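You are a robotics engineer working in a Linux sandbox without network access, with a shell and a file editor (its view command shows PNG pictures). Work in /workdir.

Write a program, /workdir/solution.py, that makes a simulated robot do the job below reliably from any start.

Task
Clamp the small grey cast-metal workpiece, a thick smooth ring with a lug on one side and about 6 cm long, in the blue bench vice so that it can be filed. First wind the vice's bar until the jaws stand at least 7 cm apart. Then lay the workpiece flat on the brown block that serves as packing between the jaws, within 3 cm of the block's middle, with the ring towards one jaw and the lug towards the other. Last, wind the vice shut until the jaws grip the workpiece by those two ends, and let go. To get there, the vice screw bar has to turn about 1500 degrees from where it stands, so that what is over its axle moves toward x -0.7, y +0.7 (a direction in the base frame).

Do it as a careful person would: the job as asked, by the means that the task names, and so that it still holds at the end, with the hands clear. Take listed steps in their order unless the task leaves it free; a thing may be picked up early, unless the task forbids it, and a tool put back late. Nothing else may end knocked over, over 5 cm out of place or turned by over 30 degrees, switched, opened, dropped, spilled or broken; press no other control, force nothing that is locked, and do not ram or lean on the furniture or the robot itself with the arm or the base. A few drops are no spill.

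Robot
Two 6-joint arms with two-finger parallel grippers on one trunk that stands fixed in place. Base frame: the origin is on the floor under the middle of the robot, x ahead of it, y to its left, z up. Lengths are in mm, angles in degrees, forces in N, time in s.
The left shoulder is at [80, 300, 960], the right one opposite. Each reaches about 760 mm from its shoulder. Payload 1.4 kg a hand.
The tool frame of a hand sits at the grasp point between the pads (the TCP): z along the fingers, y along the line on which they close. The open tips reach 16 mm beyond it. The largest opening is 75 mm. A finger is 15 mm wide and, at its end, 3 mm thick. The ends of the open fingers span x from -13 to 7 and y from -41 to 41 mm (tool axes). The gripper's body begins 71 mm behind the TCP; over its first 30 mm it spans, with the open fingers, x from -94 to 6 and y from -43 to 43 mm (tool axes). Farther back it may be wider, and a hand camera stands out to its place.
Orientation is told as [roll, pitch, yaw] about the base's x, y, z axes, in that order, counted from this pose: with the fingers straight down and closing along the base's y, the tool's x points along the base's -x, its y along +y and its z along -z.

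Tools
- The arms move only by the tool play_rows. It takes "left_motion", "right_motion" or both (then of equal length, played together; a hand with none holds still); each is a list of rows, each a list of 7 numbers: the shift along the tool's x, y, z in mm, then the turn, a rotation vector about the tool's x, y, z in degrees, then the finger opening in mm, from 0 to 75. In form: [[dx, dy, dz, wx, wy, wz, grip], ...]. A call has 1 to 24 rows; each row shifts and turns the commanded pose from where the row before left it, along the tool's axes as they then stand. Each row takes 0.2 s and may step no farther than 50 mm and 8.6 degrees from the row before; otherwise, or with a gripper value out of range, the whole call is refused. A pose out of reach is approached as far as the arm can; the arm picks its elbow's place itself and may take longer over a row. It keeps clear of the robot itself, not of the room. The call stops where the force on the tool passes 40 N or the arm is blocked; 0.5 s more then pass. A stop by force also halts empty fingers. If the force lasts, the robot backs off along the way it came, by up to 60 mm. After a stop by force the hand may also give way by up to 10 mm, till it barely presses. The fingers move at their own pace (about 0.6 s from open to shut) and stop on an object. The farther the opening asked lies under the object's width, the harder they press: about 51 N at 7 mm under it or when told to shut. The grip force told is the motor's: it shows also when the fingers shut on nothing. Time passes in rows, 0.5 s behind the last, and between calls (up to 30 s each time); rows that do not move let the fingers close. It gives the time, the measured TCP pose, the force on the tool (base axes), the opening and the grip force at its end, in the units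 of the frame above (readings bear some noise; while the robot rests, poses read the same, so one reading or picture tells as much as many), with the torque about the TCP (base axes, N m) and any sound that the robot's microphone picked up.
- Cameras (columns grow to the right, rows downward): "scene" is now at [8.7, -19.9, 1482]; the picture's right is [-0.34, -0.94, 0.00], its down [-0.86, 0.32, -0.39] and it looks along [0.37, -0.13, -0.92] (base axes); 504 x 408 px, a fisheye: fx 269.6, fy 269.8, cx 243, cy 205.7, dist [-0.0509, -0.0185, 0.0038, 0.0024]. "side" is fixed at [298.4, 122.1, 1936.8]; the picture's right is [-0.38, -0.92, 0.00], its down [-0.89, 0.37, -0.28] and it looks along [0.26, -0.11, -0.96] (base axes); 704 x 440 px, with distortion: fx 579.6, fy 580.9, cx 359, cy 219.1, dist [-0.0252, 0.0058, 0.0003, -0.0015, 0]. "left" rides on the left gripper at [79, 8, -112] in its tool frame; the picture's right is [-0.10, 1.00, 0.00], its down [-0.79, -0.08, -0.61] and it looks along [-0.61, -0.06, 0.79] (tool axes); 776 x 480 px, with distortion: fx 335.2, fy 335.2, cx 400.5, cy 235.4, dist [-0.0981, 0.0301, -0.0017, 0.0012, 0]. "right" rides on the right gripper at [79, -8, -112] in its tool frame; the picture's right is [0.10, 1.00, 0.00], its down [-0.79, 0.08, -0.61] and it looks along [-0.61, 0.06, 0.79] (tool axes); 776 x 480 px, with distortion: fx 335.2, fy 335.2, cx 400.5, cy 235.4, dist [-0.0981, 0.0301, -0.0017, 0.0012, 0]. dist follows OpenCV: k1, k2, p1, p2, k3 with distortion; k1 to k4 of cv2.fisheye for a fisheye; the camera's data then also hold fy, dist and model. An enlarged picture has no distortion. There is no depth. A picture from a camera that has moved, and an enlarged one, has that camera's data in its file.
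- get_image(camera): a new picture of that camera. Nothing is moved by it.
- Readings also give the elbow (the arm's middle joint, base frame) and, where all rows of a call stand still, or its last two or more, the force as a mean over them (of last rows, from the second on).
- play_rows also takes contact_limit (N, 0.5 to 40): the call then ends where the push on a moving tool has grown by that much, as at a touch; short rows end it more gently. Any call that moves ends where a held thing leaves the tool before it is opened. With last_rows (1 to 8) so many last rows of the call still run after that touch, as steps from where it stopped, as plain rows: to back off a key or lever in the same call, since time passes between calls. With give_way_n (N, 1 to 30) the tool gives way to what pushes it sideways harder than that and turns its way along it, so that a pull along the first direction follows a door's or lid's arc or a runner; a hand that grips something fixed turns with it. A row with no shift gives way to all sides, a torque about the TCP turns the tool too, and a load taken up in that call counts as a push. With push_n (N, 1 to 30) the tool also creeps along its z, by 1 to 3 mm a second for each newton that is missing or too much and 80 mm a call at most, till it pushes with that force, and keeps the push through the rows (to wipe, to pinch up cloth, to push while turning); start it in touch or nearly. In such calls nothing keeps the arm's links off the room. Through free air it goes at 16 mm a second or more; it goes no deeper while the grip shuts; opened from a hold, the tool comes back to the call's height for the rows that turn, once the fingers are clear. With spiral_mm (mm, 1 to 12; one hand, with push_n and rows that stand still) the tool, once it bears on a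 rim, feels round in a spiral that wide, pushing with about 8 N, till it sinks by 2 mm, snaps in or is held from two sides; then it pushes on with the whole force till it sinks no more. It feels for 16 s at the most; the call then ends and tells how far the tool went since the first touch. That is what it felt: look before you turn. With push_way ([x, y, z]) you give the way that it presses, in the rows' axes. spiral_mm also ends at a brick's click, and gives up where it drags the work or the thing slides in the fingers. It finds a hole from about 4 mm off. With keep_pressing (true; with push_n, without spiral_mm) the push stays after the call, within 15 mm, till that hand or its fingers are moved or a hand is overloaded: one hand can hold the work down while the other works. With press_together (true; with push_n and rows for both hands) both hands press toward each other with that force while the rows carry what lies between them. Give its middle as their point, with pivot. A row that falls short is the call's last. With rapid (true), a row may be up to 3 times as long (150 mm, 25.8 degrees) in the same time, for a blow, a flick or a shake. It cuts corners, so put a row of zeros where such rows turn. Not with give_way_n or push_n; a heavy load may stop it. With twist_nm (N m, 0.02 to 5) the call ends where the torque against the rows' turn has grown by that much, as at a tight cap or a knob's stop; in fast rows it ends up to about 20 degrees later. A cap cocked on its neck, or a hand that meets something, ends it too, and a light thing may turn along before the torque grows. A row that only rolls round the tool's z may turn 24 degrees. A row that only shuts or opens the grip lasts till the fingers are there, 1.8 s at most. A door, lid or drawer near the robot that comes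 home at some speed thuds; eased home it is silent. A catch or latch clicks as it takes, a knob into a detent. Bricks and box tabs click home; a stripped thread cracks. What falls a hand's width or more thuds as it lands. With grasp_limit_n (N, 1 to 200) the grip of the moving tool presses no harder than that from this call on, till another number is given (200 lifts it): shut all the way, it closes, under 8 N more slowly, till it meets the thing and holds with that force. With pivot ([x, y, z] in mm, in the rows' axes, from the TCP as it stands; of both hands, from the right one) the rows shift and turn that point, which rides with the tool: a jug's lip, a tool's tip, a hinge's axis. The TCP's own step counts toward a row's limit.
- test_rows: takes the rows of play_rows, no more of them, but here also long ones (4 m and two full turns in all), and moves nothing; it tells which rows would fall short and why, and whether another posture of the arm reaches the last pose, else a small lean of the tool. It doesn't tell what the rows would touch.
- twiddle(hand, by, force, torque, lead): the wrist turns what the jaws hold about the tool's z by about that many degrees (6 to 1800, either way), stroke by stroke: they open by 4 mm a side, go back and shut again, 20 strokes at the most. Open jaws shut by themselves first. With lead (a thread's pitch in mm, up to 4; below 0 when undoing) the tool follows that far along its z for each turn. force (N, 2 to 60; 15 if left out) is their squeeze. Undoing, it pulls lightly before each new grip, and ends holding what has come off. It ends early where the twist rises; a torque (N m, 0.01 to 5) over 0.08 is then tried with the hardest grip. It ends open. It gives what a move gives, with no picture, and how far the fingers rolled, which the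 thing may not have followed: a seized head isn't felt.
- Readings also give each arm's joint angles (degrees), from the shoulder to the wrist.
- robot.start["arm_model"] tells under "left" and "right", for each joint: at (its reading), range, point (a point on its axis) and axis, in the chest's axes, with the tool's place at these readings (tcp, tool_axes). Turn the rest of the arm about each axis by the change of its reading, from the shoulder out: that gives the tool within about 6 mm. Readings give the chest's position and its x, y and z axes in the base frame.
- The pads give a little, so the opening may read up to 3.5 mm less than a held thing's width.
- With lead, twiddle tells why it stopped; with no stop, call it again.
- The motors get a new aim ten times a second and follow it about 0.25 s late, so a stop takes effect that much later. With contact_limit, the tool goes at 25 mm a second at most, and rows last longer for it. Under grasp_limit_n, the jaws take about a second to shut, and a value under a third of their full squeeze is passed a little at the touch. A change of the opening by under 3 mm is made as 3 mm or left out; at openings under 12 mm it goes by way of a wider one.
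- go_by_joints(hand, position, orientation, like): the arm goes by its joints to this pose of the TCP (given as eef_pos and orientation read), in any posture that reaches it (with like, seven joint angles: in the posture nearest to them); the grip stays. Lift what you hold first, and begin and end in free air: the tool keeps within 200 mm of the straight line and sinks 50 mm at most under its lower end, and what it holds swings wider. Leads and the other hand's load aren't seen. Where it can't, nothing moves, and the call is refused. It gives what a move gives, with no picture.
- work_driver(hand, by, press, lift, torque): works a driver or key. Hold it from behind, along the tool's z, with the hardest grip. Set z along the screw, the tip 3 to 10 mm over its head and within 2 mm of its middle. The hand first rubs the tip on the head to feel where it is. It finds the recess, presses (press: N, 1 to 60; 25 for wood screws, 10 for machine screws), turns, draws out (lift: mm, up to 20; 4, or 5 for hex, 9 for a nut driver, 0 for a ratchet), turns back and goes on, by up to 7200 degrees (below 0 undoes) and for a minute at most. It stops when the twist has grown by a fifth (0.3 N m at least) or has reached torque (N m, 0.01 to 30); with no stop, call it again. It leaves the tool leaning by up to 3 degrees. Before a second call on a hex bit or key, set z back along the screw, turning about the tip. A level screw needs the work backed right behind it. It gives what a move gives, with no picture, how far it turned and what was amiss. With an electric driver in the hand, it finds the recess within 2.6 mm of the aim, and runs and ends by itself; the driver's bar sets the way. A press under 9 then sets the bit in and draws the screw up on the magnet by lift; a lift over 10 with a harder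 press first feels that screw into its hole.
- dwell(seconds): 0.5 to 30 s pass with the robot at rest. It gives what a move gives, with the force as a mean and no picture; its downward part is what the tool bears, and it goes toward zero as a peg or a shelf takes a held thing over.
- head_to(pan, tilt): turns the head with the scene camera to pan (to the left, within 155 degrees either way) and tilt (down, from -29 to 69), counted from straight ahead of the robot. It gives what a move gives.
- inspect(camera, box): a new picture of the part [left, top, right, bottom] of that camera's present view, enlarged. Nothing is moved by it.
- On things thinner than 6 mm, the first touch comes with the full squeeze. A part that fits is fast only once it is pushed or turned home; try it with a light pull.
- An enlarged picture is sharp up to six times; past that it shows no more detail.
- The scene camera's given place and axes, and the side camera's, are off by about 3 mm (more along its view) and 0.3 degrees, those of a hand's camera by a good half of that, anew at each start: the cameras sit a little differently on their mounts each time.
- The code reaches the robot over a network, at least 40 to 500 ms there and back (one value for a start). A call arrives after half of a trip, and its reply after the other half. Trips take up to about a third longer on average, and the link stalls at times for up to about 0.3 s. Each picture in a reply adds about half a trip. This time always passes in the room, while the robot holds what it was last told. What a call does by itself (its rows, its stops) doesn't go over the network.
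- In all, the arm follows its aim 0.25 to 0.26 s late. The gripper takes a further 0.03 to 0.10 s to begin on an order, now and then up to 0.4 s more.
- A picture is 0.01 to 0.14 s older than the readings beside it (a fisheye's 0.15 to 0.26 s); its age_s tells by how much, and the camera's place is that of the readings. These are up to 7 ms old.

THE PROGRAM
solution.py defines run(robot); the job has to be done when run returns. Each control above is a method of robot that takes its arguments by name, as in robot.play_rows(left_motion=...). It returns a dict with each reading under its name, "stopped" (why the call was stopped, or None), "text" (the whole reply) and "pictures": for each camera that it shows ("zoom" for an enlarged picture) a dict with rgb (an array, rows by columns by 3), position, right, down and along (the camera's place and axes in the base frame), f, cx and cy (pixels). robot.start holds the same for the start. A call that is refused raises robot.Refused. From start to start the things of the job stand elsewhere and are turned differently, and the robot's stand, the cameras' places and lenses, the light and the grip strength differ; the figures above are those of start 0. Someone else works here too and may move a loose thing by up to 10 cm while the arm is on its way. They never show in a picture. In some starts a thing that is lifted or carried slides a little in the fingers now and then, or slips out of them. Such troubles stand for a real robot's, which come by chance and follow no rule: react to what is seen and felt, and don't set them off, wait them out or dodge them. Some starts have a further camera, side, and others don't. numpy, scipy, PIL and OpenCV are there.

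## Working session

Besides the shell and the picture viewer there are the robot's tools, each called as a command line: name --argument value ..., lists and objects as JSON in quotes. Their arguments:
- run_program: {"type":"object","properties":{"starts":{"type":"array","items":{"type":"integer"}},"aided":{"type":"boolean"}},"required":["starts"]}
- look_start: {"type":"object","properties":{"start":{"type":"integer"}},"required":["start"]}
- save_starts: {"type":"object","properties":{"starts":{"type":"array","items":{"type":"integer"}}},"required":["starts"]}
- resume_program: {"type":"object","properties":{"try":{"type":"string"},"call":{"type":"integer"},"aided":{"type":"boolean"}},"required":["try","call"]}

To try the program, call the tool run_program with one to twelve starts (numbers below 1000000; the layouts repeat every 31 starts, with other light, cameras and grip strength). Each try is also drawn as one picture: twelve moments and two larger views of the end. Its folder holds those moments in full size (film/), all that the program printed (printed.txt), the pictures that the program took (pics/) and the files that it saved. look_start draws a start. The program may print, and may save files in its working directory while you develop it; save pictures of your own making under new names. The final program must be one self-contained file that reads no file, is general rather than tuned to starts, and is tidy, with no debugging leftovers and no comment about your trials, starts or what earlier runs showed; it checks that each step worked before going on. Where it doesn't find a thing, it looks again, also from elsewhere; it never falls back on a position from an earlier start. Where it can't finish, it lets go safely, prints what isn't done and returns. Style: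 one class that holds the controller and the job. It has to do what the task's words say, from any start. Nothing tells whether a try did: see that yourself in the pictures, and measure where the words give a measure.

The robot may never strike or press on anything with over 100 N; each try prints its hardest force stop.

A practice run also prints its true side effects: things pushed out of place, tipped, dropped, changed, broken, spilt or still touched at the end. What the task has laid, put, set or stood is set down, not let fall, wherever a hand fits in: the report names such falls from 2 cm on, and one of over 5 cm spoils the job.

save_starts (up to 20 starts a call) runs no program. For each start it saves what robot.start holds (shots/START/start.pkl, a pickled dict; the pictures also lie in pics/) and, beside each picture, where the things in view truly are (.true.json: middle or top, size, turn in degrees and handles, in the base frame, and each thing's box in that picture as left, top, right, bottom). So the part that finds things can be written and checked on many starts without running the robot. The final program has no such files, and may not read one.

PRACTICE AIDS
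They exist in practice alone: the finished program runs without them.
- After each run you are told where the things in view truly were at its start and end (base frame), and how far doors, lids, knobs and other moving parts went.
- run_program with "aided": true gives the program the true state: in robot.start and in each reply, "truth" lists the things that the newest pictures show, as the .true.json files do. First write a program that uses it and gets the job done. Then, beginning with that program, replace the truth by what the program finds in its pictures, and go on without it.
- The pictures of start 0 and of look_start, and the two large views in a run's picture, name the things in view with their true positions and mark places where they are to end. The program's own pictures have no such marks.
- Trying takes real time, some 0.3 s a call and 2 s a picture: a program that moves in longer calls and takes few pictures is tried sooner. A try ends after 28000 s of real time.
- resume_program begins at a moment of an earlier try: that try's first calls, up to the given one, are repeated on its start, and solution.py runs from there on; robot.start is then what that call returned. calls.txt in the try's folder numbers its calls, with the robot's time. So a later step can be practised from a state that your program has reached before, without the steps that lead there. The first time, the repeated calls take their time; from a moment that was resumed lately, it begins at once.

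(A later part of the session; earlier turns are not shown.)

```bash
cd /workdir && cat dev/core.py | sed -n 1,400p
```

```text
"""Clamp the cast ring in the bench vice: wind open, lay the ring on the block, wind shut.

Lengths are in mm and angles in degrees. Planning is done in the vice frame: its origin lies on
the bench top under the middle of the fixed jaw's face, x runs along the screw away from the bar,
and z is up. The workpiece frame lies under the middle of the ring, with x towards the lug.
"""
import heapq
import itertools
import re
from collections import namedtuple

import cv2
import numpy as np
from scipy.spatial import ConvexHull
from scipy.spatial.transform import Rotation

HANDS = ("left", "right")
OTHER = {"left": "right", "right": "left"}
MIRROR = {"left": -1.0, "right": 1.0}
UP = np.array([0.0, 0.0, 1.0])

# The arm. Joints: turn, shoulder, elbow, wrist pitch, wrist swing, roll (the same for both sides).
SHOULDER_OUT, UPPER_ARM, FOREARM, WRIST, ELBOW_STRAIGHT = 20.0, 264.0, 252.2, 74.0, 13.75
WRIST_TO_TCP = np.array([44.0, 0.0, 166.4])
JOINT_LOW = np.array([-140.0, -88.0, ELBOW_STRAIGHT + 8, -88.0, -88.0, -118.0])
JOINT_HIGH = np.array([140.0, 118.0, 175.0, 88.0, 88.0, 118.0])
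STIFFNESS = np.array([80.0, 80.0, 80.0, 10.0, 10.0, 10.0])  # N m per radian
PARKED = np.array([0.0, -30.0, 105.0, 70.0, 0.0, 0.0])
OPEN, AJAR = 75.0, 50.0
TRAVEL_ROOM = 35.0  # what a travelling arm keeps from things, where its start and goal allow it
TIP_CORNER, PINCH_POINT = np.array([[6.5, 0.0, 16.0], [0.0, 0.0, 8.0]])

# The vice and the workpiece.
DEGREES_PER_MM = 60.0
AXLE_HEIGHT, BAR_OUT, BAR_HALF, BAR_RADIUS = 46.0, 74.5, 85.0, 4.7
BLOCK_FROM_JAW, BLOCK_TOP = 25.0, 92.0
BENCH_EDGE = -12.0
RING_RADIUS, HOLE_RADIUS, RING_HEIGHT = 17.0, 11.0, 18.0
EAR_END, LUG_END, BOSS_RADIUS = -21.0, 41.0, 6.0

# Pinching: the hand's headings and leans that are tried, and the fingertips' heights over the support.
AZIMUTHS = np.arange(0.0, 360.0, 10.0)
TILTS = np.array([10.0, 20.0, 30.0, 38.0, 45.0, 50.0, 55.0, 59.0, 63.0, 66.0, 69.0])
LIFTS, LIFT_COSTS = (4.0, 9.0, 14.0), (1.0, 6.0, 32.0)  # the last only for laying on the block
CARRY, BLOCKED, CLUTTER_HEIGHT = 50.0, 9.0, 21.0
MOST_SKEW = 38.0  # a workpiece that lies more askew to the fingers is turned by them as they shut
HOPELESS = 200.0  # a plan's cost that counts as no plan
MOST_STEPS, MOST_FAILURES = 30, 6  # in all, and in a row

# Dragging: how far short of the ring's middle the fingertips go into its hole, and how hard (N) they lean on its rim.
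HOOK_SHORTS, HOOK_PRESS = (3.0, 5.5), 1.9

# Nudging the lug sideways: the fingertips' heights over the block, and the degrees that the workpiece turns a mm.
NUDGE_LIFTS, NUDGE_RATE = (5.0, 8.0), 1.5

# Winding: the place on the shut fingers that pushes the bar, its circle, and the stand before it.
CRANK_POINT, CRANK_RADIUS, CRANK_STANDOFF = np.array([-5.0, 0.0, 0.0]), 64.0, 45.0
CRANK_LEAD = 17.0
WIDE, GRIPPED = 77.0, 61.0  # the jaws' opening for loading, and with the workpiece clamped by its ends
MOST_TWIST = 0.42  # N m that the hand leans on the bar with, before it also trails
RUBBING = 5.5  # N along the screw that tell of fingertips on the jaw's casting
FINGER_AXIS = np.array([0.39, 0.0, 0.92])

Sighting = namedtuple("Sighting", "pose information ring lug")
Station = namedtuple("Station", "hand place azimuth tilt lift")


# ---------------------------------------------------------------------------------- geometry

def turn(vector):
    return Rotation.from_rotvec(np.array(vector, float), degrees=True).as_matrix()


def turn_about(axis, angle):
    return turn(np.multiply.outer(angle, np.eye(3)[axis]).reshape(-1, 3)).reshape(*np.shape(angle), 3, 3)


def rotation_vector(matrix):
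    return Rotation.from_matrix(matrix).as_rotvec(degrees=True)


def frame(rotation=np.eye(3), position=(0.0, 0.0, 0.0)):
    """One pose matrix, or a stack of them."""
    stack = np.broadcast_shapes(np.shape(rotation)[:-2], np.shape(position)[:-1])
    pose = np.zeros((*stack, 4, 4))
    pose[..., :3, :3], pose[..., :3, 3], pose[..., 3, 3] = rotation, position, 1.0
    return pose


def difference(pose, other):
    """The shift and the turn, in the common frame, that lead from the other pose to this one."""
    return np.concatenate([(pose - other)[:3, 3], rotation_vector(pose[:3, :3] @ other[:3, :3].T)])


def displaced(pose, six):
    return frame(turn(six[..., 3:]) @ pose[..., :3, :3], pose[..., :3, 3] + six[..., :3])


def lever_matrix(pose):
    """Takes a small move given in the pose's own frame to the same move in the outer frame."""
    rotation = pose[:3, :3]
    return np.block([[rotation, np.radians(np.cross(pose[:3, 3], rotation.T).T)], [np.zeros((3, 3)), rotation]])


def shift(vector):
    return frame(position=vector)


def small_move(six):
    return frame(turn(six[3:6]), six[:3])


def six_of(pose):
    return np.concatenate([pose[..., :3, 3], rotation_vector(pose[..., :3, :3])], axis=-1)


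def inverse(pose):
    return np.linalg.inv(pose)


def apply(pose, points):
    return np.asarray(points, float) @ np.swapaxes(pose[..., :3, :3], -1, -2) + pose[..., None, :3, 3]


def unit(vectors):
    return vectors / (np.linalg.norm(vectors, axis=-1, keepdims=True) + 1e-12)


def wrap(angle, period=360.0):
    return (angle + period / 2) % period - period / 2


def heading(vector):
    return np.degrees(np.arctan2(vector[..., 1], vector[..., 0]))


def direction(angle):
    angle = np.radians(angle)
    return np.stack([np.cos(angle), np.sin(angle), 0 * angle], axis=-1)


def flat_pose(x, y, z, yaw):
    return frame(turn_about(2, yaw), (x, y, z))


def hand_turn(azimuth, tilt, roll=0.0):
    """Fingers leaning by tilt from straight down towards azimuth, then rolled about themselves."""
    return turn_about(2, azimuth) @ turn_about(1, 180.0 - np.asarray(tilt)) @ turn_about(2, roll)


def straight(start, end, step=8.0):
    """Poses along a straight line, without the first."""
    way = difference(end, start)
    count = int(max(np.linalg.norm(way[:3]) / step, np.linalg.norm(way[3:]) / 4.0)) + 1
    return displaced(start, np.arange(1, count + 1)[:, None] / count * way)


def pinch_pose(place, azimuth, tilt, lift):
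    """The tool about a ring that lies at this place, with the fingertips lift above what it lies on."""
    rotation = hand_turn(azimuth, tilt)
    height = lift - (rotation @ (TIP_CORNER - PINCH_POINT))[..., 2]
    return frame(rotation, place + np.multiply.outer(height, UP) - rotation @ PINCH_POINT)


def turned_by_pinch(skew):
    """How far the fingers turn the workpiece as they shut, when the hand's azimuth lies this far from its yaw."""
    skew = wrap(skew, 180.0)
    return skew - np.clip(skew, -MOST_SKEW, MOST_SKEW)


def hook_pose(place, azimuth, tilt, roll, short):
    """The shut fingertips in the hole of a ring at this place, and the slope of the edge that rests on its rim."""
    rotation, side = hand_turn(azimuth, tilt, roll), -np.sign(roll)[..., None] * np.eye(3)[1]
    rise = (rotation[..., 2, :] * unit(side / 3.0 - UP)).sum(-1)
    depth = np.clip(0.8 * rise * (HOLE_RADIUS - short), 0.0, None)
    tip = place - short[..., None] * direction(azimuth) + np.multiply.outer(RING_HEIGHT - depth, UP)
    return frame(rotation, tip - (rotation @ (TIP_CORNER + 3.0 * side)[..., None])[..., 0]), np.degrees(np.arcsin(rise))


def drawn_back(pose):
    """The offset from which the empty hand comes in to this pose."""
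    return 30.0 * UP - 60.0 * pose[..., :3, 2]


def before_drag(pose):
    """The pose from which the shut hand looks at the workpiece before it comes in to this pose."""
    return shift(40.0 * UP - 70.0 * unit(pose[..., :3, 2] * (1, 1, 0))) @ pose


# -------------------------------------------------------------------------------- kinematics

def arm_points(joints):
    """Elbow, wrist pitch axis and wrist centre, from the arm's mount."""
    outward = direction(joints[..., 0])
    point, points = SHOULDER_OUT * outward, []
    leans = np.cumsum(joints[..., 1:4], axis=-1) - [0.0, ELBOW_STRAIGHT, 0.0]
    for k, length in enumerate((UPPER_ARM, FOREARM, WRIST)):
        lean = np.radians(leans[..., k, None])
        point = point + length * (np.sin(lean) * outward + np.cos(lean) * [0.0, 0.0, 1.0])
        points.append(point)
    return points


def forward(joints):
    """The tool's pose from the arm's mount."""
    rotation = (turn_about(2, joints[..., 0]) @ turn_about(1, joints[..., 1:4].sum(-1))
                @ turn_about(0, joints[..., 4]) @ turn_about(2, joints[..., 5]))
    return frame(rotation, arm_points(joints)[2] + rotation @ WRIST_TO_TCP)


def backward(pose):
    """Joints for a tool pose from the arm's mount; out of reach gives the arm at full stretch towards it."""
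    wrist = pose[..., :3, 3] - pose[..., :3, :3] @ WRIST_TO_TCP
    azimuth = heading(wrist)
    rest = turn_about(2, -azimuth) @ pose[..., :3, :3]
    pitch = np.arctan2(rest[..., 0, 2], rest[..., 2, 2]) % (2 * np.pi)
    out = np.hypot(wrist[..., 0], wrist[..., 1]) - SHOULDER_OUT - WRIST * np.sin(pitch)
    up = wrist[..., 2] - WRIST * np.cos(pitch)
    bend = np.arccos(np.clip((out**2 + up**2 - UPPER_ARM**2 - FOREARM**2) / (2 * UPPER_ARM * FOREARM), -1, 1))
    bend = np.maximum(bend, np.radians(JOINT_LOW[2] - ELBOW_STRAIGHT))
    shoulder = np.arctan2(out, up) - np.arctan2(FOREARM * np.sin(bend), UPPER_ARM + FOREARM * np.cos(bend))
    elbow = bend + np.radians(ELBOW_STRAIGHT)
    swing = -np.arcsin(np.clip(rest[..., 1, 2], -1, 1))
    roll = np.arctan2(rest[..., 1, 0], rest[..., 1, 1])
    return np.degrees(np.stack([np.radians(azimuth), shoulder, elbow, pitch - shoulder - elbow, swing, roll], -1))


def joint_room(joints):
    """How far the tightest joint is from its end; negative where the pose can't be taken."""
    return np.minimum(joints - JOINT_LOW, JOINT_HIGH - joints).min(-1)


# ------------------------------------------------------------------------------------ shapes

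def corners(*spans):
    return np.array(list(itertools.product(*spans)), float)


def circle(radius, count):
    return radius * direction((np.arange(count) + 0.5) * 360.0 / count)


def extruded(profile, half_width):
    return np.array([(x, side * half_width, z) for x, z in profile for side in (-1, 1)], float)


def cylinder(radius, low, high, x=0.0, count=24):
    return np.vstack([circle(radius, count) + (x, 0.0, z) for z in (low, high)])


def solid(points, stuff, part, rounding=0.0):
    """A convex piece: the hull of the points, grown by the rounding."""
    hull = ConvexHull(points)
    faces = hull.equations
    edges = [(*np.delete(simplex, k), f, g)
             for f, (simplex, neighbours) in enumerate(zip(hull.simplices, hull.neighbors))
             for k, g in enumerate(neighbours) if f < g and faces[f, :3] @ faces[g, :3] < 0.9999]
    planes = np.unique(faces.round(5), axis=0) - [0.0, 0.0, 0.0, rounding]
    return dict(points=points, faces=faces, planes=planes, edges=np.array(edges),
                stuff=stuff, part=part, rounding=rounding)


def placed(pieces, pose):
    back = inverse(pose)
    return [dict(piece, points=apply(pose, piece["points"]), faces=piece["faces"] @ back,
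                 planes=piece["planes"] @ back) for piece in pieces]


def vice_halves():
    """The fixed half, and the moving half with the block that rides on it, as they stand with the jaws shut."""
    plate = corners((0, 8.2), (-70.5, 70.5), (99, 125))
    jaw = corners((10.7, 23.5), (-68.3, 68.3), (101.3, 123.8))
    rim = circle(18.5, 16)
    rim = rim + np.c_[np.where(rim[:, 0] > 0, 100.9, 13.1), np.sign(rim[:, 1]) * 63.8, np.zeros(16)]
    fixed = [solid(plate, "steel", "vice"), solid(jaw, "blue", "vice", 2.5),
             solid(corners((13.4, 112.7), (-37.2, 37.2), (5, 66.6)), "blue", "vice", 2.5),
             solid(extruded([(13.4, 64), (48, 64), (36.1, 123.6), (13.4, 123.6)], 37.2), "blue", "vice", 2.5),
             solid(np.vstack([rim + (0, 0, 2.5), rim + (0, 0, 11.5)]), "blue", "vice", 2.5)]
    hub = cylinder(14.5, 56, 85, count=16)[:, ::-1] + (0, 0, AXLE_HEIGHT)
    lower = extruded([(11.1, 33.5), (53.4, 33.5), (53.4, 69.2), (39.7, 95.7), (11.1, 95.7)], 34.7)
    upper = extruded([(11.1, 90.7), (39.7, 95.7), (32.3, 123.2), (11.1, 123.2)], 34.7)
    moving = [solid(points * (-1, 1, 1), stuff, "jaw", rounding) for points, stuff, rounding in (
        (plate, "steel", 0.0), (jaw, "blue", 2.5), (lower, "blue", 2.5), (upper, "blue", 2.5),
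        (hub, "steel", 0.0), (corners((-90, 12), (-17, 17), (30, 62)), "steel", 0.0))]
    block = corners(BLOCK_FROM_JAW + np.array([-28, 28]), (-52, 52), (65, BLOCK_TOP - 3))
    return fixed, moving + [solid(block, "cork", "block", 3.0)]


FIXED_HALF, MOVING_HALF = vice_halves()
BAR = [solid(corners((-0.1, 0.1), (-0.1, 0.1), (5 - BAR_HALF, BAR_HALF - 5)), "steel", "bar", BAR_RADIUS)]
BENCH = [solid(corners((BENCH_EDGE, 900), (-190, 1500), (-900, 0)), "wood", "bench")]
BEYOND_BENCH = [solid(corners((75, 900), (-1000, -255), (-900, 135)), "wood", "room"),
                solid(corners((330, 900), (-1000, 1500), (0, 320)), "wood", "room")]
WORKPIECE = [solid(cylinder(RING_RADIUS - 0.6, 0.6, RING_HEIGHT - 0.8), "cast", "ring", 0.7),
             solid(corners((15, 31), (-4.5, 4.5), (0.6, 7.4)), "cast", "lug", 0.6),
             solid(cylinder(5.5, 0.6, 11.6, x=35.0, count=12), "cast", "lug", 0.6),
             solid(corners((EAR_END + 0.6, -15), (-5, 5), (1, 17)), "cast", "ears", 0.6)]
WORKPIECE_POINTS = np.vstack([piece["points"] for piece in WORKPIECE])
WORKPIECE_BALLS = np.array([(0, 0, 9, 20), (25, 0, 4, 7), (35, 0, 6, 8)], float)


def spoke(angle):
    """The direction of the bar at this angle, which counts from upright towards +y, the way that opens."""
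    return direction(90.0 - angle)[..., (2, 0, 1)]


def hub_at(gap):
    return np.array([-gap - BAR_OUT, 0.0, AXLE_HEIGHT])


def vice_pieces(gap, bar=None):
    pieces = FIXED_HALF + placed(MOVING_HALF, shift((-gap, 0.0, 0.0)))
    return pieces if bar is None else pieces + placed(BAR, frame(turn_about(0, -bar), hub_at(gap)))


def distance_to(pieces, points):
    """Distance of each point from the nearest piece: negative inside, on the safe side at corners."""
    columns = np.ascontiguousarray(points.reshape(-1, 3).T, np.float32)
    nearest = np.full(columns.shape[1], 1e3, np.float32)
    for piece in pieces:
        planes = piece["planes"].astype(np.float32)
        np.minimum(nearest, (planes[:, :3] @ columns + planes[:, 3:]).max(0), out=nearest)
    return nearest.reshape(points.shape[:-1])


def finger_section(z):
    """Back edge (tool x) and thickness of a finger at this tool z."""
    return np.interp(-z, (-16, -4, 16, 31, 44), (-5, -15, -32, -55, -93)), 3.0 + (16.0 - z) / 3.0


def carriage(opening, side):
    return corners((-94, -35), side * (opening / 2 + np.array([0, 42])), (-52, -75))


def hand_balls(hand, opening):
    """The hand as balls in the tool frame: x, y, z, radius. The fingertips may come nearer to things than the rest."""
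    balls = []
    for z in (16, 10, 4, -4, -12, -21, -31, -44, -56):
        back, thickness = finger_section(z)
        for x in np.linspace(back, 6.5, 2 + int(-back / 18)):
            balls += [(x, side * (opening / 2 + y), z, np.interp(z, (-40, 10), (0, -3)))
                      for side in (-1, 1) for y in (0, thickness)]
    body = [corners((-94, -60, -27, 7), (-43, -14, 14, 43), (-62, -88)), carriage(opening, 1), carriage(opening, -1)]
    balls += [(*point, 0) for point in np.vstack(body)]
    balls += [(-44, 0, -105, 32), (-44, 0, -135, 32), (-44, 0, -166, 48), (-88, 0, -100, 18)]
    balls += [(x, 0, -128, 7) for x in (5, 25, 45, 62)] + [(85.5, -8 * MIRROR[hand], -120.5, 13)]
    return np.array(balls, float)


def hand_hulls(opening):
    """Point sets whose hulls cover the fingers and the gripper's body, in the tool frame."""
    hulls = [corners((-95, 8), (-44, 44), (-92, -56)), carriage(opening, 1), carriage(opening, -1)]
    for side, levels in itertools.product((-1, 1), ((16, -16), (-16, -31), (-31, -44, -66))):
        hulls.append(np.vstack([corners((finger_section(z)[0], 7),
                                        side * (opening / 2 + np.array([0, finger_section(z)[1]])), (z,))
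                                for z in levels]))
    return hulls


# ------------------------------------------------------------------------------------ vision

def camera_pose(picture):
    left, _, right = np.linalg.svd(np.array([picture["right"], picture["down"], picture["along"]]).T)
    return frame(left @ right, picture["position"])


def project(picture, points):
    """Pixels of points given in the camera's frame."""
    depth = np.maximum(points[..., 2], 1.0)
    x, y = points[..., 0] / depth, points[..., 1] / depth
    square, k = x * x + y * y, picture.get("dist")
    if picture.get("model") == "fisheye":
        angle = np.arctan(np.sqrt(square))
        scale = angle * np.polyval([*k[3::-1], 1.0], angle**2) / np.sqrt(square + 1e-12)
        x, y = x * scale, y * scale
    elif k is not None:
        square = np.minimum(square, 4.0)
        scale = np.polyval([k[4], k[1], k[0], 1.0], square)
        x, y = (x * scale + 2 * k[2] * x * y + k[3] * (square + 2 * x * x),
                y * scale + k[2] * (square + 2 * y * y) + 2 * k[3] * x * y)
    return np.stack([picture["f"] * x + picture["cx"], picture.get("fy", picture["f"]) * y + picture["cy"]], -1)


def sample(image, pixels):
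    pixels = pixels.astype(np.float32)
    return cv2.remap(image, pixels[..., 0], pixels[..., 1], cv2.INTER_LINEAR, borderMode=cv2.BORDER_REPLICATE)


def view_of(picture):
    """The picture with its layers: relative blueness and brightness, then both as they are."""
    rgb = cv2.GaussianBlur(picture["rgb"].astype(np.float32), (0, 0), 0.8)
    light, blue = rgb.sum(2) + 30.0, rgb[..., 2] - rgb[..., 0]
    layers = np.dstack([blue / light, 0.15 * np.log(light), blue, light]).astype(np.float32)
    return dict(picture, layers=layers, hidden=np.zeros(light.shape, np.uint8))


def hide(view, hulls, margin):
    """Mark what lies behind these point sets (camera frame) as not to be looked at."""
    cover = np.zeros_like(view["hidden"])
    for hull in hulls:
```

```bash
cd /workdir && sed -n 400,760p dev/core.py
```

```text
    for hull in hulls:
        if hull[:, 2].min() > 5:
            cv2.fillConvexPoly(cover, cv2.convexHull(project(view, hull).astype(np.int32)), 1)
    size = 2 * int(margin * view["f"]) + 1
    view["hidden"] |= cv2.dilate(cover, np.ones((size, size), np.uint8))


def in_sight(view, points):
    pixels = project(view, points)
    size = np.array(view["hidden"].shape[::-1])
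    inside = (points[..., 2] > 20) & (pixels > 3).all(-1) & (pixels < size - 4).all(-1)
    pixels = np.clip(pixels, 0, size - 1).astype(int)
    return inside & (view["hidden"][pixels[..., 1], pixels[..., 0]] == 0)


def first_hit(pieces, eye, points):
    """Along the rays from the eye through the points: depth of the first piece past the point, and its number."""
    rays = points - eye
    nearest, which = np.full(len(rays), np.inf), np.full(len(rays), -1)
    for number, piece in enumerate(pieces):
        planes = piece["planes"]
        slope = planes[:, :3] @ rays.T
        slope[np.abs(slope) < 1e-9] = 1e-9
        cut = -(planes[:, :3] @ eye + planes[:, 3])[:, None] / slope
        enter, leave = np.where(slope < 0, cut, -np.inf).max(0), np.where(slope > 0, cut, np.inf).min(0)
        hit = (enter < leave) & (enter > 0) & (enter < nearest)
        nearest[hit], which[hit] = enter[hit], number
    return (nearest - 1) * np.linalg.norm(rays, axis=1), which


def pick(edges, keep):
    return {name: values[keep] for name, values in edges.items()}


def joined(*sets):
    return {name: np.concatenate([edges[name] for edges in sets]) for name in sets[0]}


def outline(pieces, eye, step=2.5):
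    """Visible points on the pieces' outlines, with normals that point to the less blue side."""
    points, normals, owners = [], [], []
    for number, piece in enumerate(pieces):
        front = piece["faces"][:, :3] @ eye + piece["faces"][:, 3] > 0
        edges = piece["edges"][front[piece["edges"][:, 2]] != front[piece["edges"][:, 3]]]
        start, way = piece["points"][edges[:, 0]], np.diff(piece["points"][edges[:, :2]], axis=1)[:, 0]
        normal = unit(np.cross(way, start - eye))
        normal *= np.sign(((start - piece["points"].mean(0)) * normal).sum(1))[:, None]
        counts = (np.linalg.norm(way, axis=1) / step + 0.7).astype(int)
        edge = np.repeat(np.arange(len(edges)), counts)
        part = (np.arange(len(edge)) - (np.cumsum(counts) - counts)[edge] + 0.5) / counts[edge]
        points.append(start[edge] + part[:, None] * way[edge] + normal[edge] * piece["rounding"])
        normals.append(normal[edge])
        owners.append(np.full(len(edge), number))
    points, normals, owners = np.vstack(points), np.vstack(normals), np.concatenate(owners)
    rounding = np.array([piece["rounding"] for piece in pieces])[owners]
    inner = first_hit(pieces, eye, points - normals)[1]
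    depth, outer = first_hit(pieces, eye, points + normals * (1.0 + 0.45 * rounding[:, None]))
    ranks = {"blue": 2, "cast": 1, "steel": 0, "wood": 0, "cork": -1}
    blueness = np.array([ranks[piece["stuff"]] for piece in pieces] + [0])
    sign = np.sign(blueness[owners] - blueness[outer])
    edges = dict(point=points, normal=normals * sign[:, None], layer=np.zeros(len(points), int),
                 part=np.array([piece["part"] for piece in pieces])[owners])
    return pick(edges, (inner == owners) & (depth > -3 - rounding) & (sign != 0))


def workpiece_rims():
    """Points round the bright top faces, normals to the darker side, part, and whether a wall must show below."""
    rims = []
    for part, x, z, radius, sense in (("ring", 0, 17.6, HOLE_RADIUS, -1), ("ring", 0, 17.2, RING_RADIUS, 1),
                                      ("lug", 35, 11.8, 2.6, -1), ("lug", 35, 11.4, 6.0, 1)):
        rims += [(radius * out + (x, 0, z), sense * out, part, sense > 0)
                 for out in circle(1.0, int(4 * radius)) if sense < 0 or abs(out[0]) < 0.93]
    for side, along in itertools.product((-1, 1), np.linspace(0.0, 1.0, 4)):
        rims += [((EAR_END + 0.3, side * (1.8 + 3.0 * along), 16.5), (-1, 0, 0), "ears", False)]
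        rims += [((EAR_END + 1.0 + 2.0 * along, side * y, 16.5), (0, side * sense, 0), "ears", False)
                 for y, sense in ((5.6, 1), (0.9, -1))]
    return [np.array(column) for column in zip(*rims)]


WORKPIECE_RIMS = workpiece_rims()


def workpiece_edges(pose, eye, others=()):
    """The workpiece's outline, and the rims of its top faces, as far as they can be seen."""
    pieces = placed(WORKPIECE, pose) + list(others)
    edges = outline(pieces, eye, 1.5)
    points, normals, parts, walled = WORKPIECE_RIMS
    points, normals = apply(pose, points), normals @ pose[:3, :3].T
    sight = unit(points - eye)
    shown = first_hit(pieces, eye, points + pose[:3, 2] * 1.5)[0] > -1.0
    across = unit(np.cross(np.cross(pose[:3, 2], normals), sight))
    across *= np.sign((across * normals).sum(1))[:, None]
    rims = dict(point=points, normal=across, layer=np.ones(len(points), int), part=parts)
    return joined(pick(edges, np.isin(edges["part"], ("ring", "lug"))),
                  pick(rims, shown & ~(walled & ((normals * sight).sum(1) > -0.1))))


def seen_from(view, camera, edges):
    """The edges that the view shows, with their pixels and their normals in the picture."""
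    back = inverse(camera)
    edges = pick(edges, in_sight(view, apply(back, edges["point"])))
    pixels = project(view, apply(back, edges["point"]))
    beside = project(view, apply(back, edges["point"] + 0.2 * edges["normal"]))
    return dict(edges, pixel=pixels, across=unit(beside - pixels))


def slopes(view, blur):
    """For both layers, the way downhill at each pixel, nearly of length one on a clear edge."""
    smooth = cv2.GaussianBlur(view["layers"][..., :2], (0, 0), blur)
    slope = -np.stack(np.gradient(smooth, axis=(1, 0)), -1)
    slope /= np.linalg.norm(slope, axis=-1, keepdims=True) + 0.012 / blur
    return slope.reshape(*smooth.shape[:2], 4).astype(np.float32)


def agreement(field, edges, offsets):
    """How well the picture's slopes agree with the edges when these are moved by each pixel offset."""
    weights = (np.eye(2)[edges["layer"]][:, :, None] * edges["across"][:, None]).reshape(-1, 4)
    scores = [np.einsum("onk,nk->o", sample(field, edges["pixel"] + some[:, None]), weights)
              for some in np.array_split(offsets, len(offsets) // 4000 + 1)]
    return np.concatenate(scores) / len(weights)


def pixel_grid(reach, step):
    span = np.arange(-int(reach / step), int(reach / step) + 1) * step
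    return corners(span, span)


def fit_edges(view, edges, model, spread, reaches):
    """Least-squares fit of model(x), the edges' points in the camera's frame, to the picture.

    x starts at zero with the covariance spread; reaches are the search widths in pixels. Gives
    x, the information matrix of the picture alone, and for each edge point whether it was found.
    """
    prior = np.linalg.inv(spread)
    x, rows = np.zeros(len(prior)), np.arange(len(edges["layer"]))
    for reach in reaches:
        points = model(x)
        pixels, pixel_size = project(view, points), np.median(points[:, 2]) / view["f"]
        steps = np.arange(-reach - 1.5, reach + 1.6, 0.5)
        profile = sample(view["layers"], pixels[:, None] + steps[:, None] * edges["across"][:, None])
        drop, steps = profile[:, :-4] - profile[:, 4:], steps[2:-2]
        strength, plain = drop[rows, :, edges["layer"]], drop[rows, :, edges["layer"] + 2]
        best = np.argmax(strength * np.exp(-0.5 * (steps / reach) ** 2), axis=1)
        plain = plain * (np.abs(steps - steps[best][:, None]) <= 2.5)
        peak = np.maximum(plain - 0.5 * plain.max(1, keepdims=True), 0) + 1e-9
        offset = (peak * steps).sum(1) / peak.sum(1)
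        strength = strength[rows, best] * (plain.max(1) > 0)
        noise = np.hypot(0.7, 0.6 / pixel_size)
        weight = np.clip((strength - 0.003) / 0.015, 0, 1) / (1 + (3 * offset / reach) ** 2) / (3 * noise) ** 2
        slope = np.stack([((project(view, model(x + 1e-3 * axis)) - pixels) * edges["across"]).sum(1) / 1e-3
                          for axis in np.eye(len(x))], axis=1)
        information = slope.T @ (slope * weight[:, None])
        x = x + np.linalg.solve(information + prior, slope.T @ (weight * offset) - prior @ x)
    return x, information, (strength > 0.005) & (np.abs(offset) < 1.5 * noise)


def narrowing(widest, narrowest=2.5):
    return np.geomspace(max(widest, narrowest), narrowest, 6)


def variances(*sigmas):
    return np.diag(np.square(np.array(sigmas, float)))


LYING = variances(3, 3, 0.01, 0.01, 0.01, 6)


def top_view(view, camera, middle, half, step, height):
    """The picture's layers laid out on a level square about the middle, and the points of that square."""
    span = np.arange(-half, half + 0.1, step)
    points = np.stack([*np.meshgrid(middle[0] + span, middle[1] + span), np.full((len(span),) * 2, height)], -1)
    local = apply(inverse(camera), points)
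    return sample(view["layers"], project(view, local)), points, in_sight(view, local)


def ray_through(view, pixel):
    """The unit ray of a pixel, in the camera's frame."""
    ray = np.array([0.0, 0.0, 1.0])
    for _ in range(30):
        ray[:2] += (pixel - project(view, 1e3 * ray)) / view["f"]
    return unit(ray)


def vice_candidates(view):
    """Pixels in the middle of brown patches that have strong blue on all sides, the best first."""
    rgb = cv2.GaussianBlur(view["rgb"].astype(np.float32), (0, 0), 0.7)
    red, green, blue = np.moveaxis(rgb, -1, 0)
    tint = view["layers"][..., 0] - np.median(view["layers"][..., 0])
    brown = ((tint < -0.06) & (green > 0.55 * red) & (green > 1.15 * blue)).astype(np.float32)
    strong_blue = (tint > 0.09).astype(np.float32)
    score = cv2.GaussianBlur(strong_blue, (0, 0), view["f"] / 25) * (0.03 + cv2.GaussianBlur(brown, (0, 0), view["f"] / 60))
    pixels = []
    while len(pixels) < 3 and score.max() > 0.002:
        pixels.append(np.array(cv2.minMaxLoc(score)[3], float))
        cv2.circle(score, tuple(int(value) for value in pixels[-1]), int(view["f"] / 8), 0.0, -1)
    return pixels


def fit_vice(view, camera, gap, bar, loose):
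    """Refine the camera's pose in the vice frame and the jaws' opening; also gives the share of edges found."""
    spread = variances(20, 20, 20, 0.4, 0.4, 8, 10) if loose else variances(1, 1, 1, 0.1, 0.1, 0.2, 4)
    for widest in (0.012 * view["f"], 4.0) if loose else (0.005 * view["f"], 3.0):
        edges = seen_from(view, camera, outline(vice_pieces(gap, bar), camera[:3, 3]))
        edges = pick(edges, edges["part"] != "bar")
        if len(edges["part"]) < 60:
            return camera, gap, 0.0
        slide = np.outer(edges["part"] != "vice", (-1.0, 0.0, 0.0))
        back = inverse(camera)
        x, _, found = fit_edges(view, edges, lambda x: apply(back @ small_move(x), edges["point"] + x[6] * slide),
                                spread, narrowing(widest))
        camera, gap = inverse(small_move(x)) @ camera, gap + x[6]
    return camera, gap, found.mean()


def search_vice(view):
    """The vice near the middle of an enlarged picture: camera pose in its frame, opening, share of edges found."""
    camera = camera_pose(view)
    size = np.array(view["hidden"].shape[::-1])
    ray = camera[:3, :3] @ ray_through(view, size / 2)
    blur = view["f"] / 300
    field, offsets, guesses = slopes(view, blur), pixel_grid(0.2 * size[0], 1.5 * blur), []
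    for yaw, height in itertools.product(heading(ray) + np.arange(-100, 101, 8), (760.0, 830.0, 900.0, 970.0)):
        block = camera[:3, 3] + ray * (height + BLOCK_TOP - camera[2, 3]) / ray[2]
        vice = frame(turn_about(2, yaw), block) @ shift((55.0 - BLOCK_FROM_JAW, 0.0, -BLOCK_TOP))
        local = inverse(vice) @ camera
        edges = seen_from(view, local, outline(vice_pieces(55.0), local[:3, 3], 7.0))
        if len(edges["part"]) > 40:
            scores = agreement(field, edges, offsets)
            depth = np.linalg.norm(block - camera[:3, 3]) * (ray @ camera[:3, 2])
            moved = np.append(offsets[scores.argmax()], 0.0) * depth / view["f"]
            guesses.append((scores.max(), local @ shift(-moved)))
    guesses.sort(key=lambda guess: -guess[0])
    fits = [fit_vice(view, local, 55.0, None, True) for _, local in guesses[:4]]
    camera, gap, _ = max(fits, key=lambda fit: fit[2], default=(camera, 55.0, 0.0))
    fits = [fit_vice(view, camera @ shift((0.0, down, 0.0)), gap + wider, None, True)
            for wider, down in itertools.product((-6.0, 0.0, 6.0, 14.0), (-3.0, 3.0))]
    return max(fits, key=lambda fit: fit[2])


def find_bar(view, camera, gap):
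    """The bar's angle, and by how much it stands out from any other angle."""
    angles, eye, back = np.arange(0.0, 180.0, 1.5), camera[:3, 3], inverse(camera)
    spokes = spoke(angles)
    along = np.concatenate([np.arange(-76.0, -19, 3), np.arange(22.0, 77, 3)])
    middle = hub_at(gap) + along[:, None] * spokes[:, None]
    across = unit(np.cross(spokes[:, None], middle - eye))
    score = np.zeros(middle.shape[:2])
    for side in (-1, 1):
        inner, outer = (sample(view["layers"], project(view, apply(back, middle + across * side * offset)))
                        for offset in (BAR_RADIUS - 1.7, BAR_RADIUS + 1.7))
        step = np.linalg.norm((inner - outer)[..., :2], axis=-1)
        score += step / (step + 0.03)
    free = first_hit(vice_pieces(gap), eye, middle.reshape(-1, 3))[0].reshape(score.shape) > 0
    free &= in_sight(view, apply(back, middle))
    score = ((score * free).sum(1) + 8 * np.median(score)) / (free.sum(1) + 8)
    best = angles[score.argmax()]
    return best, score.max() - score[np.abs(wrap(angles - best, 180.0)) > 15].max()


def fit_hand_camera(view, camera, spread, pieces):
    """The hand camera's pose in the vice frame, the picture's information on it, and the share of edges found."""
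    edges = outline(pieces, camera[:3, 3], 2.0)
    edges = pick(edges, np.isin(edges["part"], ("vice", "jaw", "block")))
    sigma = np.sqrt(np.diag(spread))
    distance = np.linalg.norm(edges["point"] - camera[:3, 3], axis=1).mean()
    reach = np.clip(2.5 * view["f"] * (sigma[:2].max() / distance + np.radians(sigma[3:5].max())), 12, 70)
    blur = max(1.5, reach / 25)
    field, offsets, guesses = slopes(view, blur), pixel_grid(reach, blur), []
    for roll in (-6, -3, 0, 3, 6) if sigma[5] > 1.2 else (0,):
        rolled = camera @ frame(turn_about(2, roll))
        seen = seen_from(view, rolled, pick(edges, slice(None, None, 2)))
        if len(seen["part"]) > 25:
            scores, middle = agreement(field, seen, offsets), seen["pixel"].mean(0)
            swing = np.cross(ray_through(view, middle + offsets[scores.argmax()]), ray_through(view, middle))
            guesses.append((scores.max(), rolled @ frame(turn(np.degrees(swing)))))
    if not guesses:
        return camera, np.zeros((6, 6)), 0.0
    camera = max(guesses, key=lambda guess: guess[0])[1]
    for widest in (max(6.0, reach / 4), 5.0):
        edges = seen_from(view, camera, outline(pieces, camera[:3, 3], 2.0))
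        edges = pick(edges, np.isin(edges["part"], ("vice", "jaw", "block")))
        if len(edges["part"]) < 50:
            return camera, np.zeros((6, 6)), 0.0
        back = inverse(camera)
        x, information, found = fit_edges(view, edges, lambda x: apply(inverse(small_move(x)) @ back, edges["point"]),
                                          variances(15, 15, 15, 4, 4, 4), narrowing(widest))
        camera = camera @ small_move(x)
    return camera, information, found.mean()


def ring_candidates(view, camera, middle, half, floor, count):
    """The places on a level square where the picture looks most like the ring's top face."""
    step = 1.2
    layers, points, visible = top_view(view, camera, middle, half, step, floor + RING_HEIGHT)
    field = slopes(dict(layers=layers), 1.2) * visible[..., None]
    span = np.arange(-16, 17) * step
    spokes = np.dstack(np.meshgrid(span, span))
    radius = np.linalg.norm(spokes, axis=2)
    outer, inner = (np.exp(-0.5 * ((radius - rim) / step) ** 2) for rim in (RING_RADIUS, HOLE_RADIUS))
    kernel = np.dstack([unit(spokes) * outer[..., None], unit(spokes) * (0.6 * outer - 1.5 * inner)[..., None]])
    score = sum(cv2.filter2D(np.float32(field[..., k]), -1, np.float32(kernel[..., k])) for k in range(4))
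    places = []
    for _ in range(count):
        column, row = cv2.minMaxLoc(score)[3]
        places.append(points[row, column] - (0.0, 0.0, RING_HEIGHT))
        cv2.circle(score, (column, row), 14, -1e3, -1)
    return places


def fit_workpiece(view, camera, pose, spread, widest, others):
    """Refine the workpiece's pose; gives it with the picture's information and the shares of edges found."""
    for reach in (widest, 3.0):
        edges = seen_from(view, camera, workpiece_edges(pose, camera[:3, 3], others))
        if (edges["part"] == "ring").sum() < 25:
            return Sighting(pose, np.zeros((6, 6)), 0.0, 0.0)
        own, onward = apply(inverse(pose), edges["point"]), inverse(camera) @ pose
        x, information, found = fit_edges(view, edges, lambda x: apply(onward @ small_move(x), own), spread,
                                          narrowing(reach))
        pose = pose @ small_move(x)
    ring = edges["part"] == "ring"
    return Sighting(pose, information, found[ring].mean(), found[~ring].sum() / ((~ring).sum() + 25))


def best_of(sightings, pose):
    return max(sightings, key=lambda seen: seen.ring + seen.lug, default=Sighting(pose, np.zeros((6, 6)), 0.0, 0.0))


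def track_workpiece(view, camera, pose, reach, spread, others):
    """The workpiece within reach mm of this pose across the line of sight."""
    edges = seen_from(view, camera, workpiece_edges(pose, camera[:3, 3], others))
    if len(edges["part"]) < 25:
        return best_of([], pose)
    pixel_size = apply(inverse(camera), [pose[:3, 3]])[0, 2] / view["f"]
    blur = max(1.3, 0.7 / pixel_size)
    offsets = pixel_grid(reach / pixel_size, blur)
    offset = offsets[agreement(slopes(view, blur), edges, offsets).argmax()]
    return fit_workpiece(view, camera, shift(camera[:3, :2] @ offset * pixel_size) @ pose, spread, 4 * blur, others)


def search_workpiece(view, camera, place, others):
    """The workpiece lying flat, turned any way, with its ring near this place."""
    eye, field = camera[:3, 3], slopes(view, 1.3)
    edges = seen_from(view, camera, workpiece_edges(shift(place), eye, others))
    edges = pick(edges, edges["part"] == "ring")
    if len(edges["part"]) < 25:
        return best_of([], shift(place))
    nearby = place + np.c_[pixel_grid(4.0, 0.5), np.zeros(17 * 17)]
    pixels = project(view, apply(inverse(camera), np.vstack([place, nearby])))
    place = nearby[agreement(field, edges, pixels[1:] - pixels[0]).argmax()]
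    guesses = []
    for yaw in np.arange(0.0, 360.0, 6.0):
        pose = flat_pose(*place, yaw)
        edges = seen_from(view, camera, workpiece_edges(pose, eye, others))
        edges = pick(edges, edges["part"] != "ring")
        count = len(edges["part"])
        if count and distance_to(others, apply(pose, WORKPIECE_POINTS)).min() > -3.0:
            guesses.append((agreement(field, edges, pixel_grid(1.0, 1.0)).max() * count / (count + 25), pose))
    guesses.sort(key=lambda guess: -guess[0])
    return best_of([fit_workpiece(view, camera, pose, LYING, 4.0, others) for _, pose in guesses[:3]], shift(place))
```

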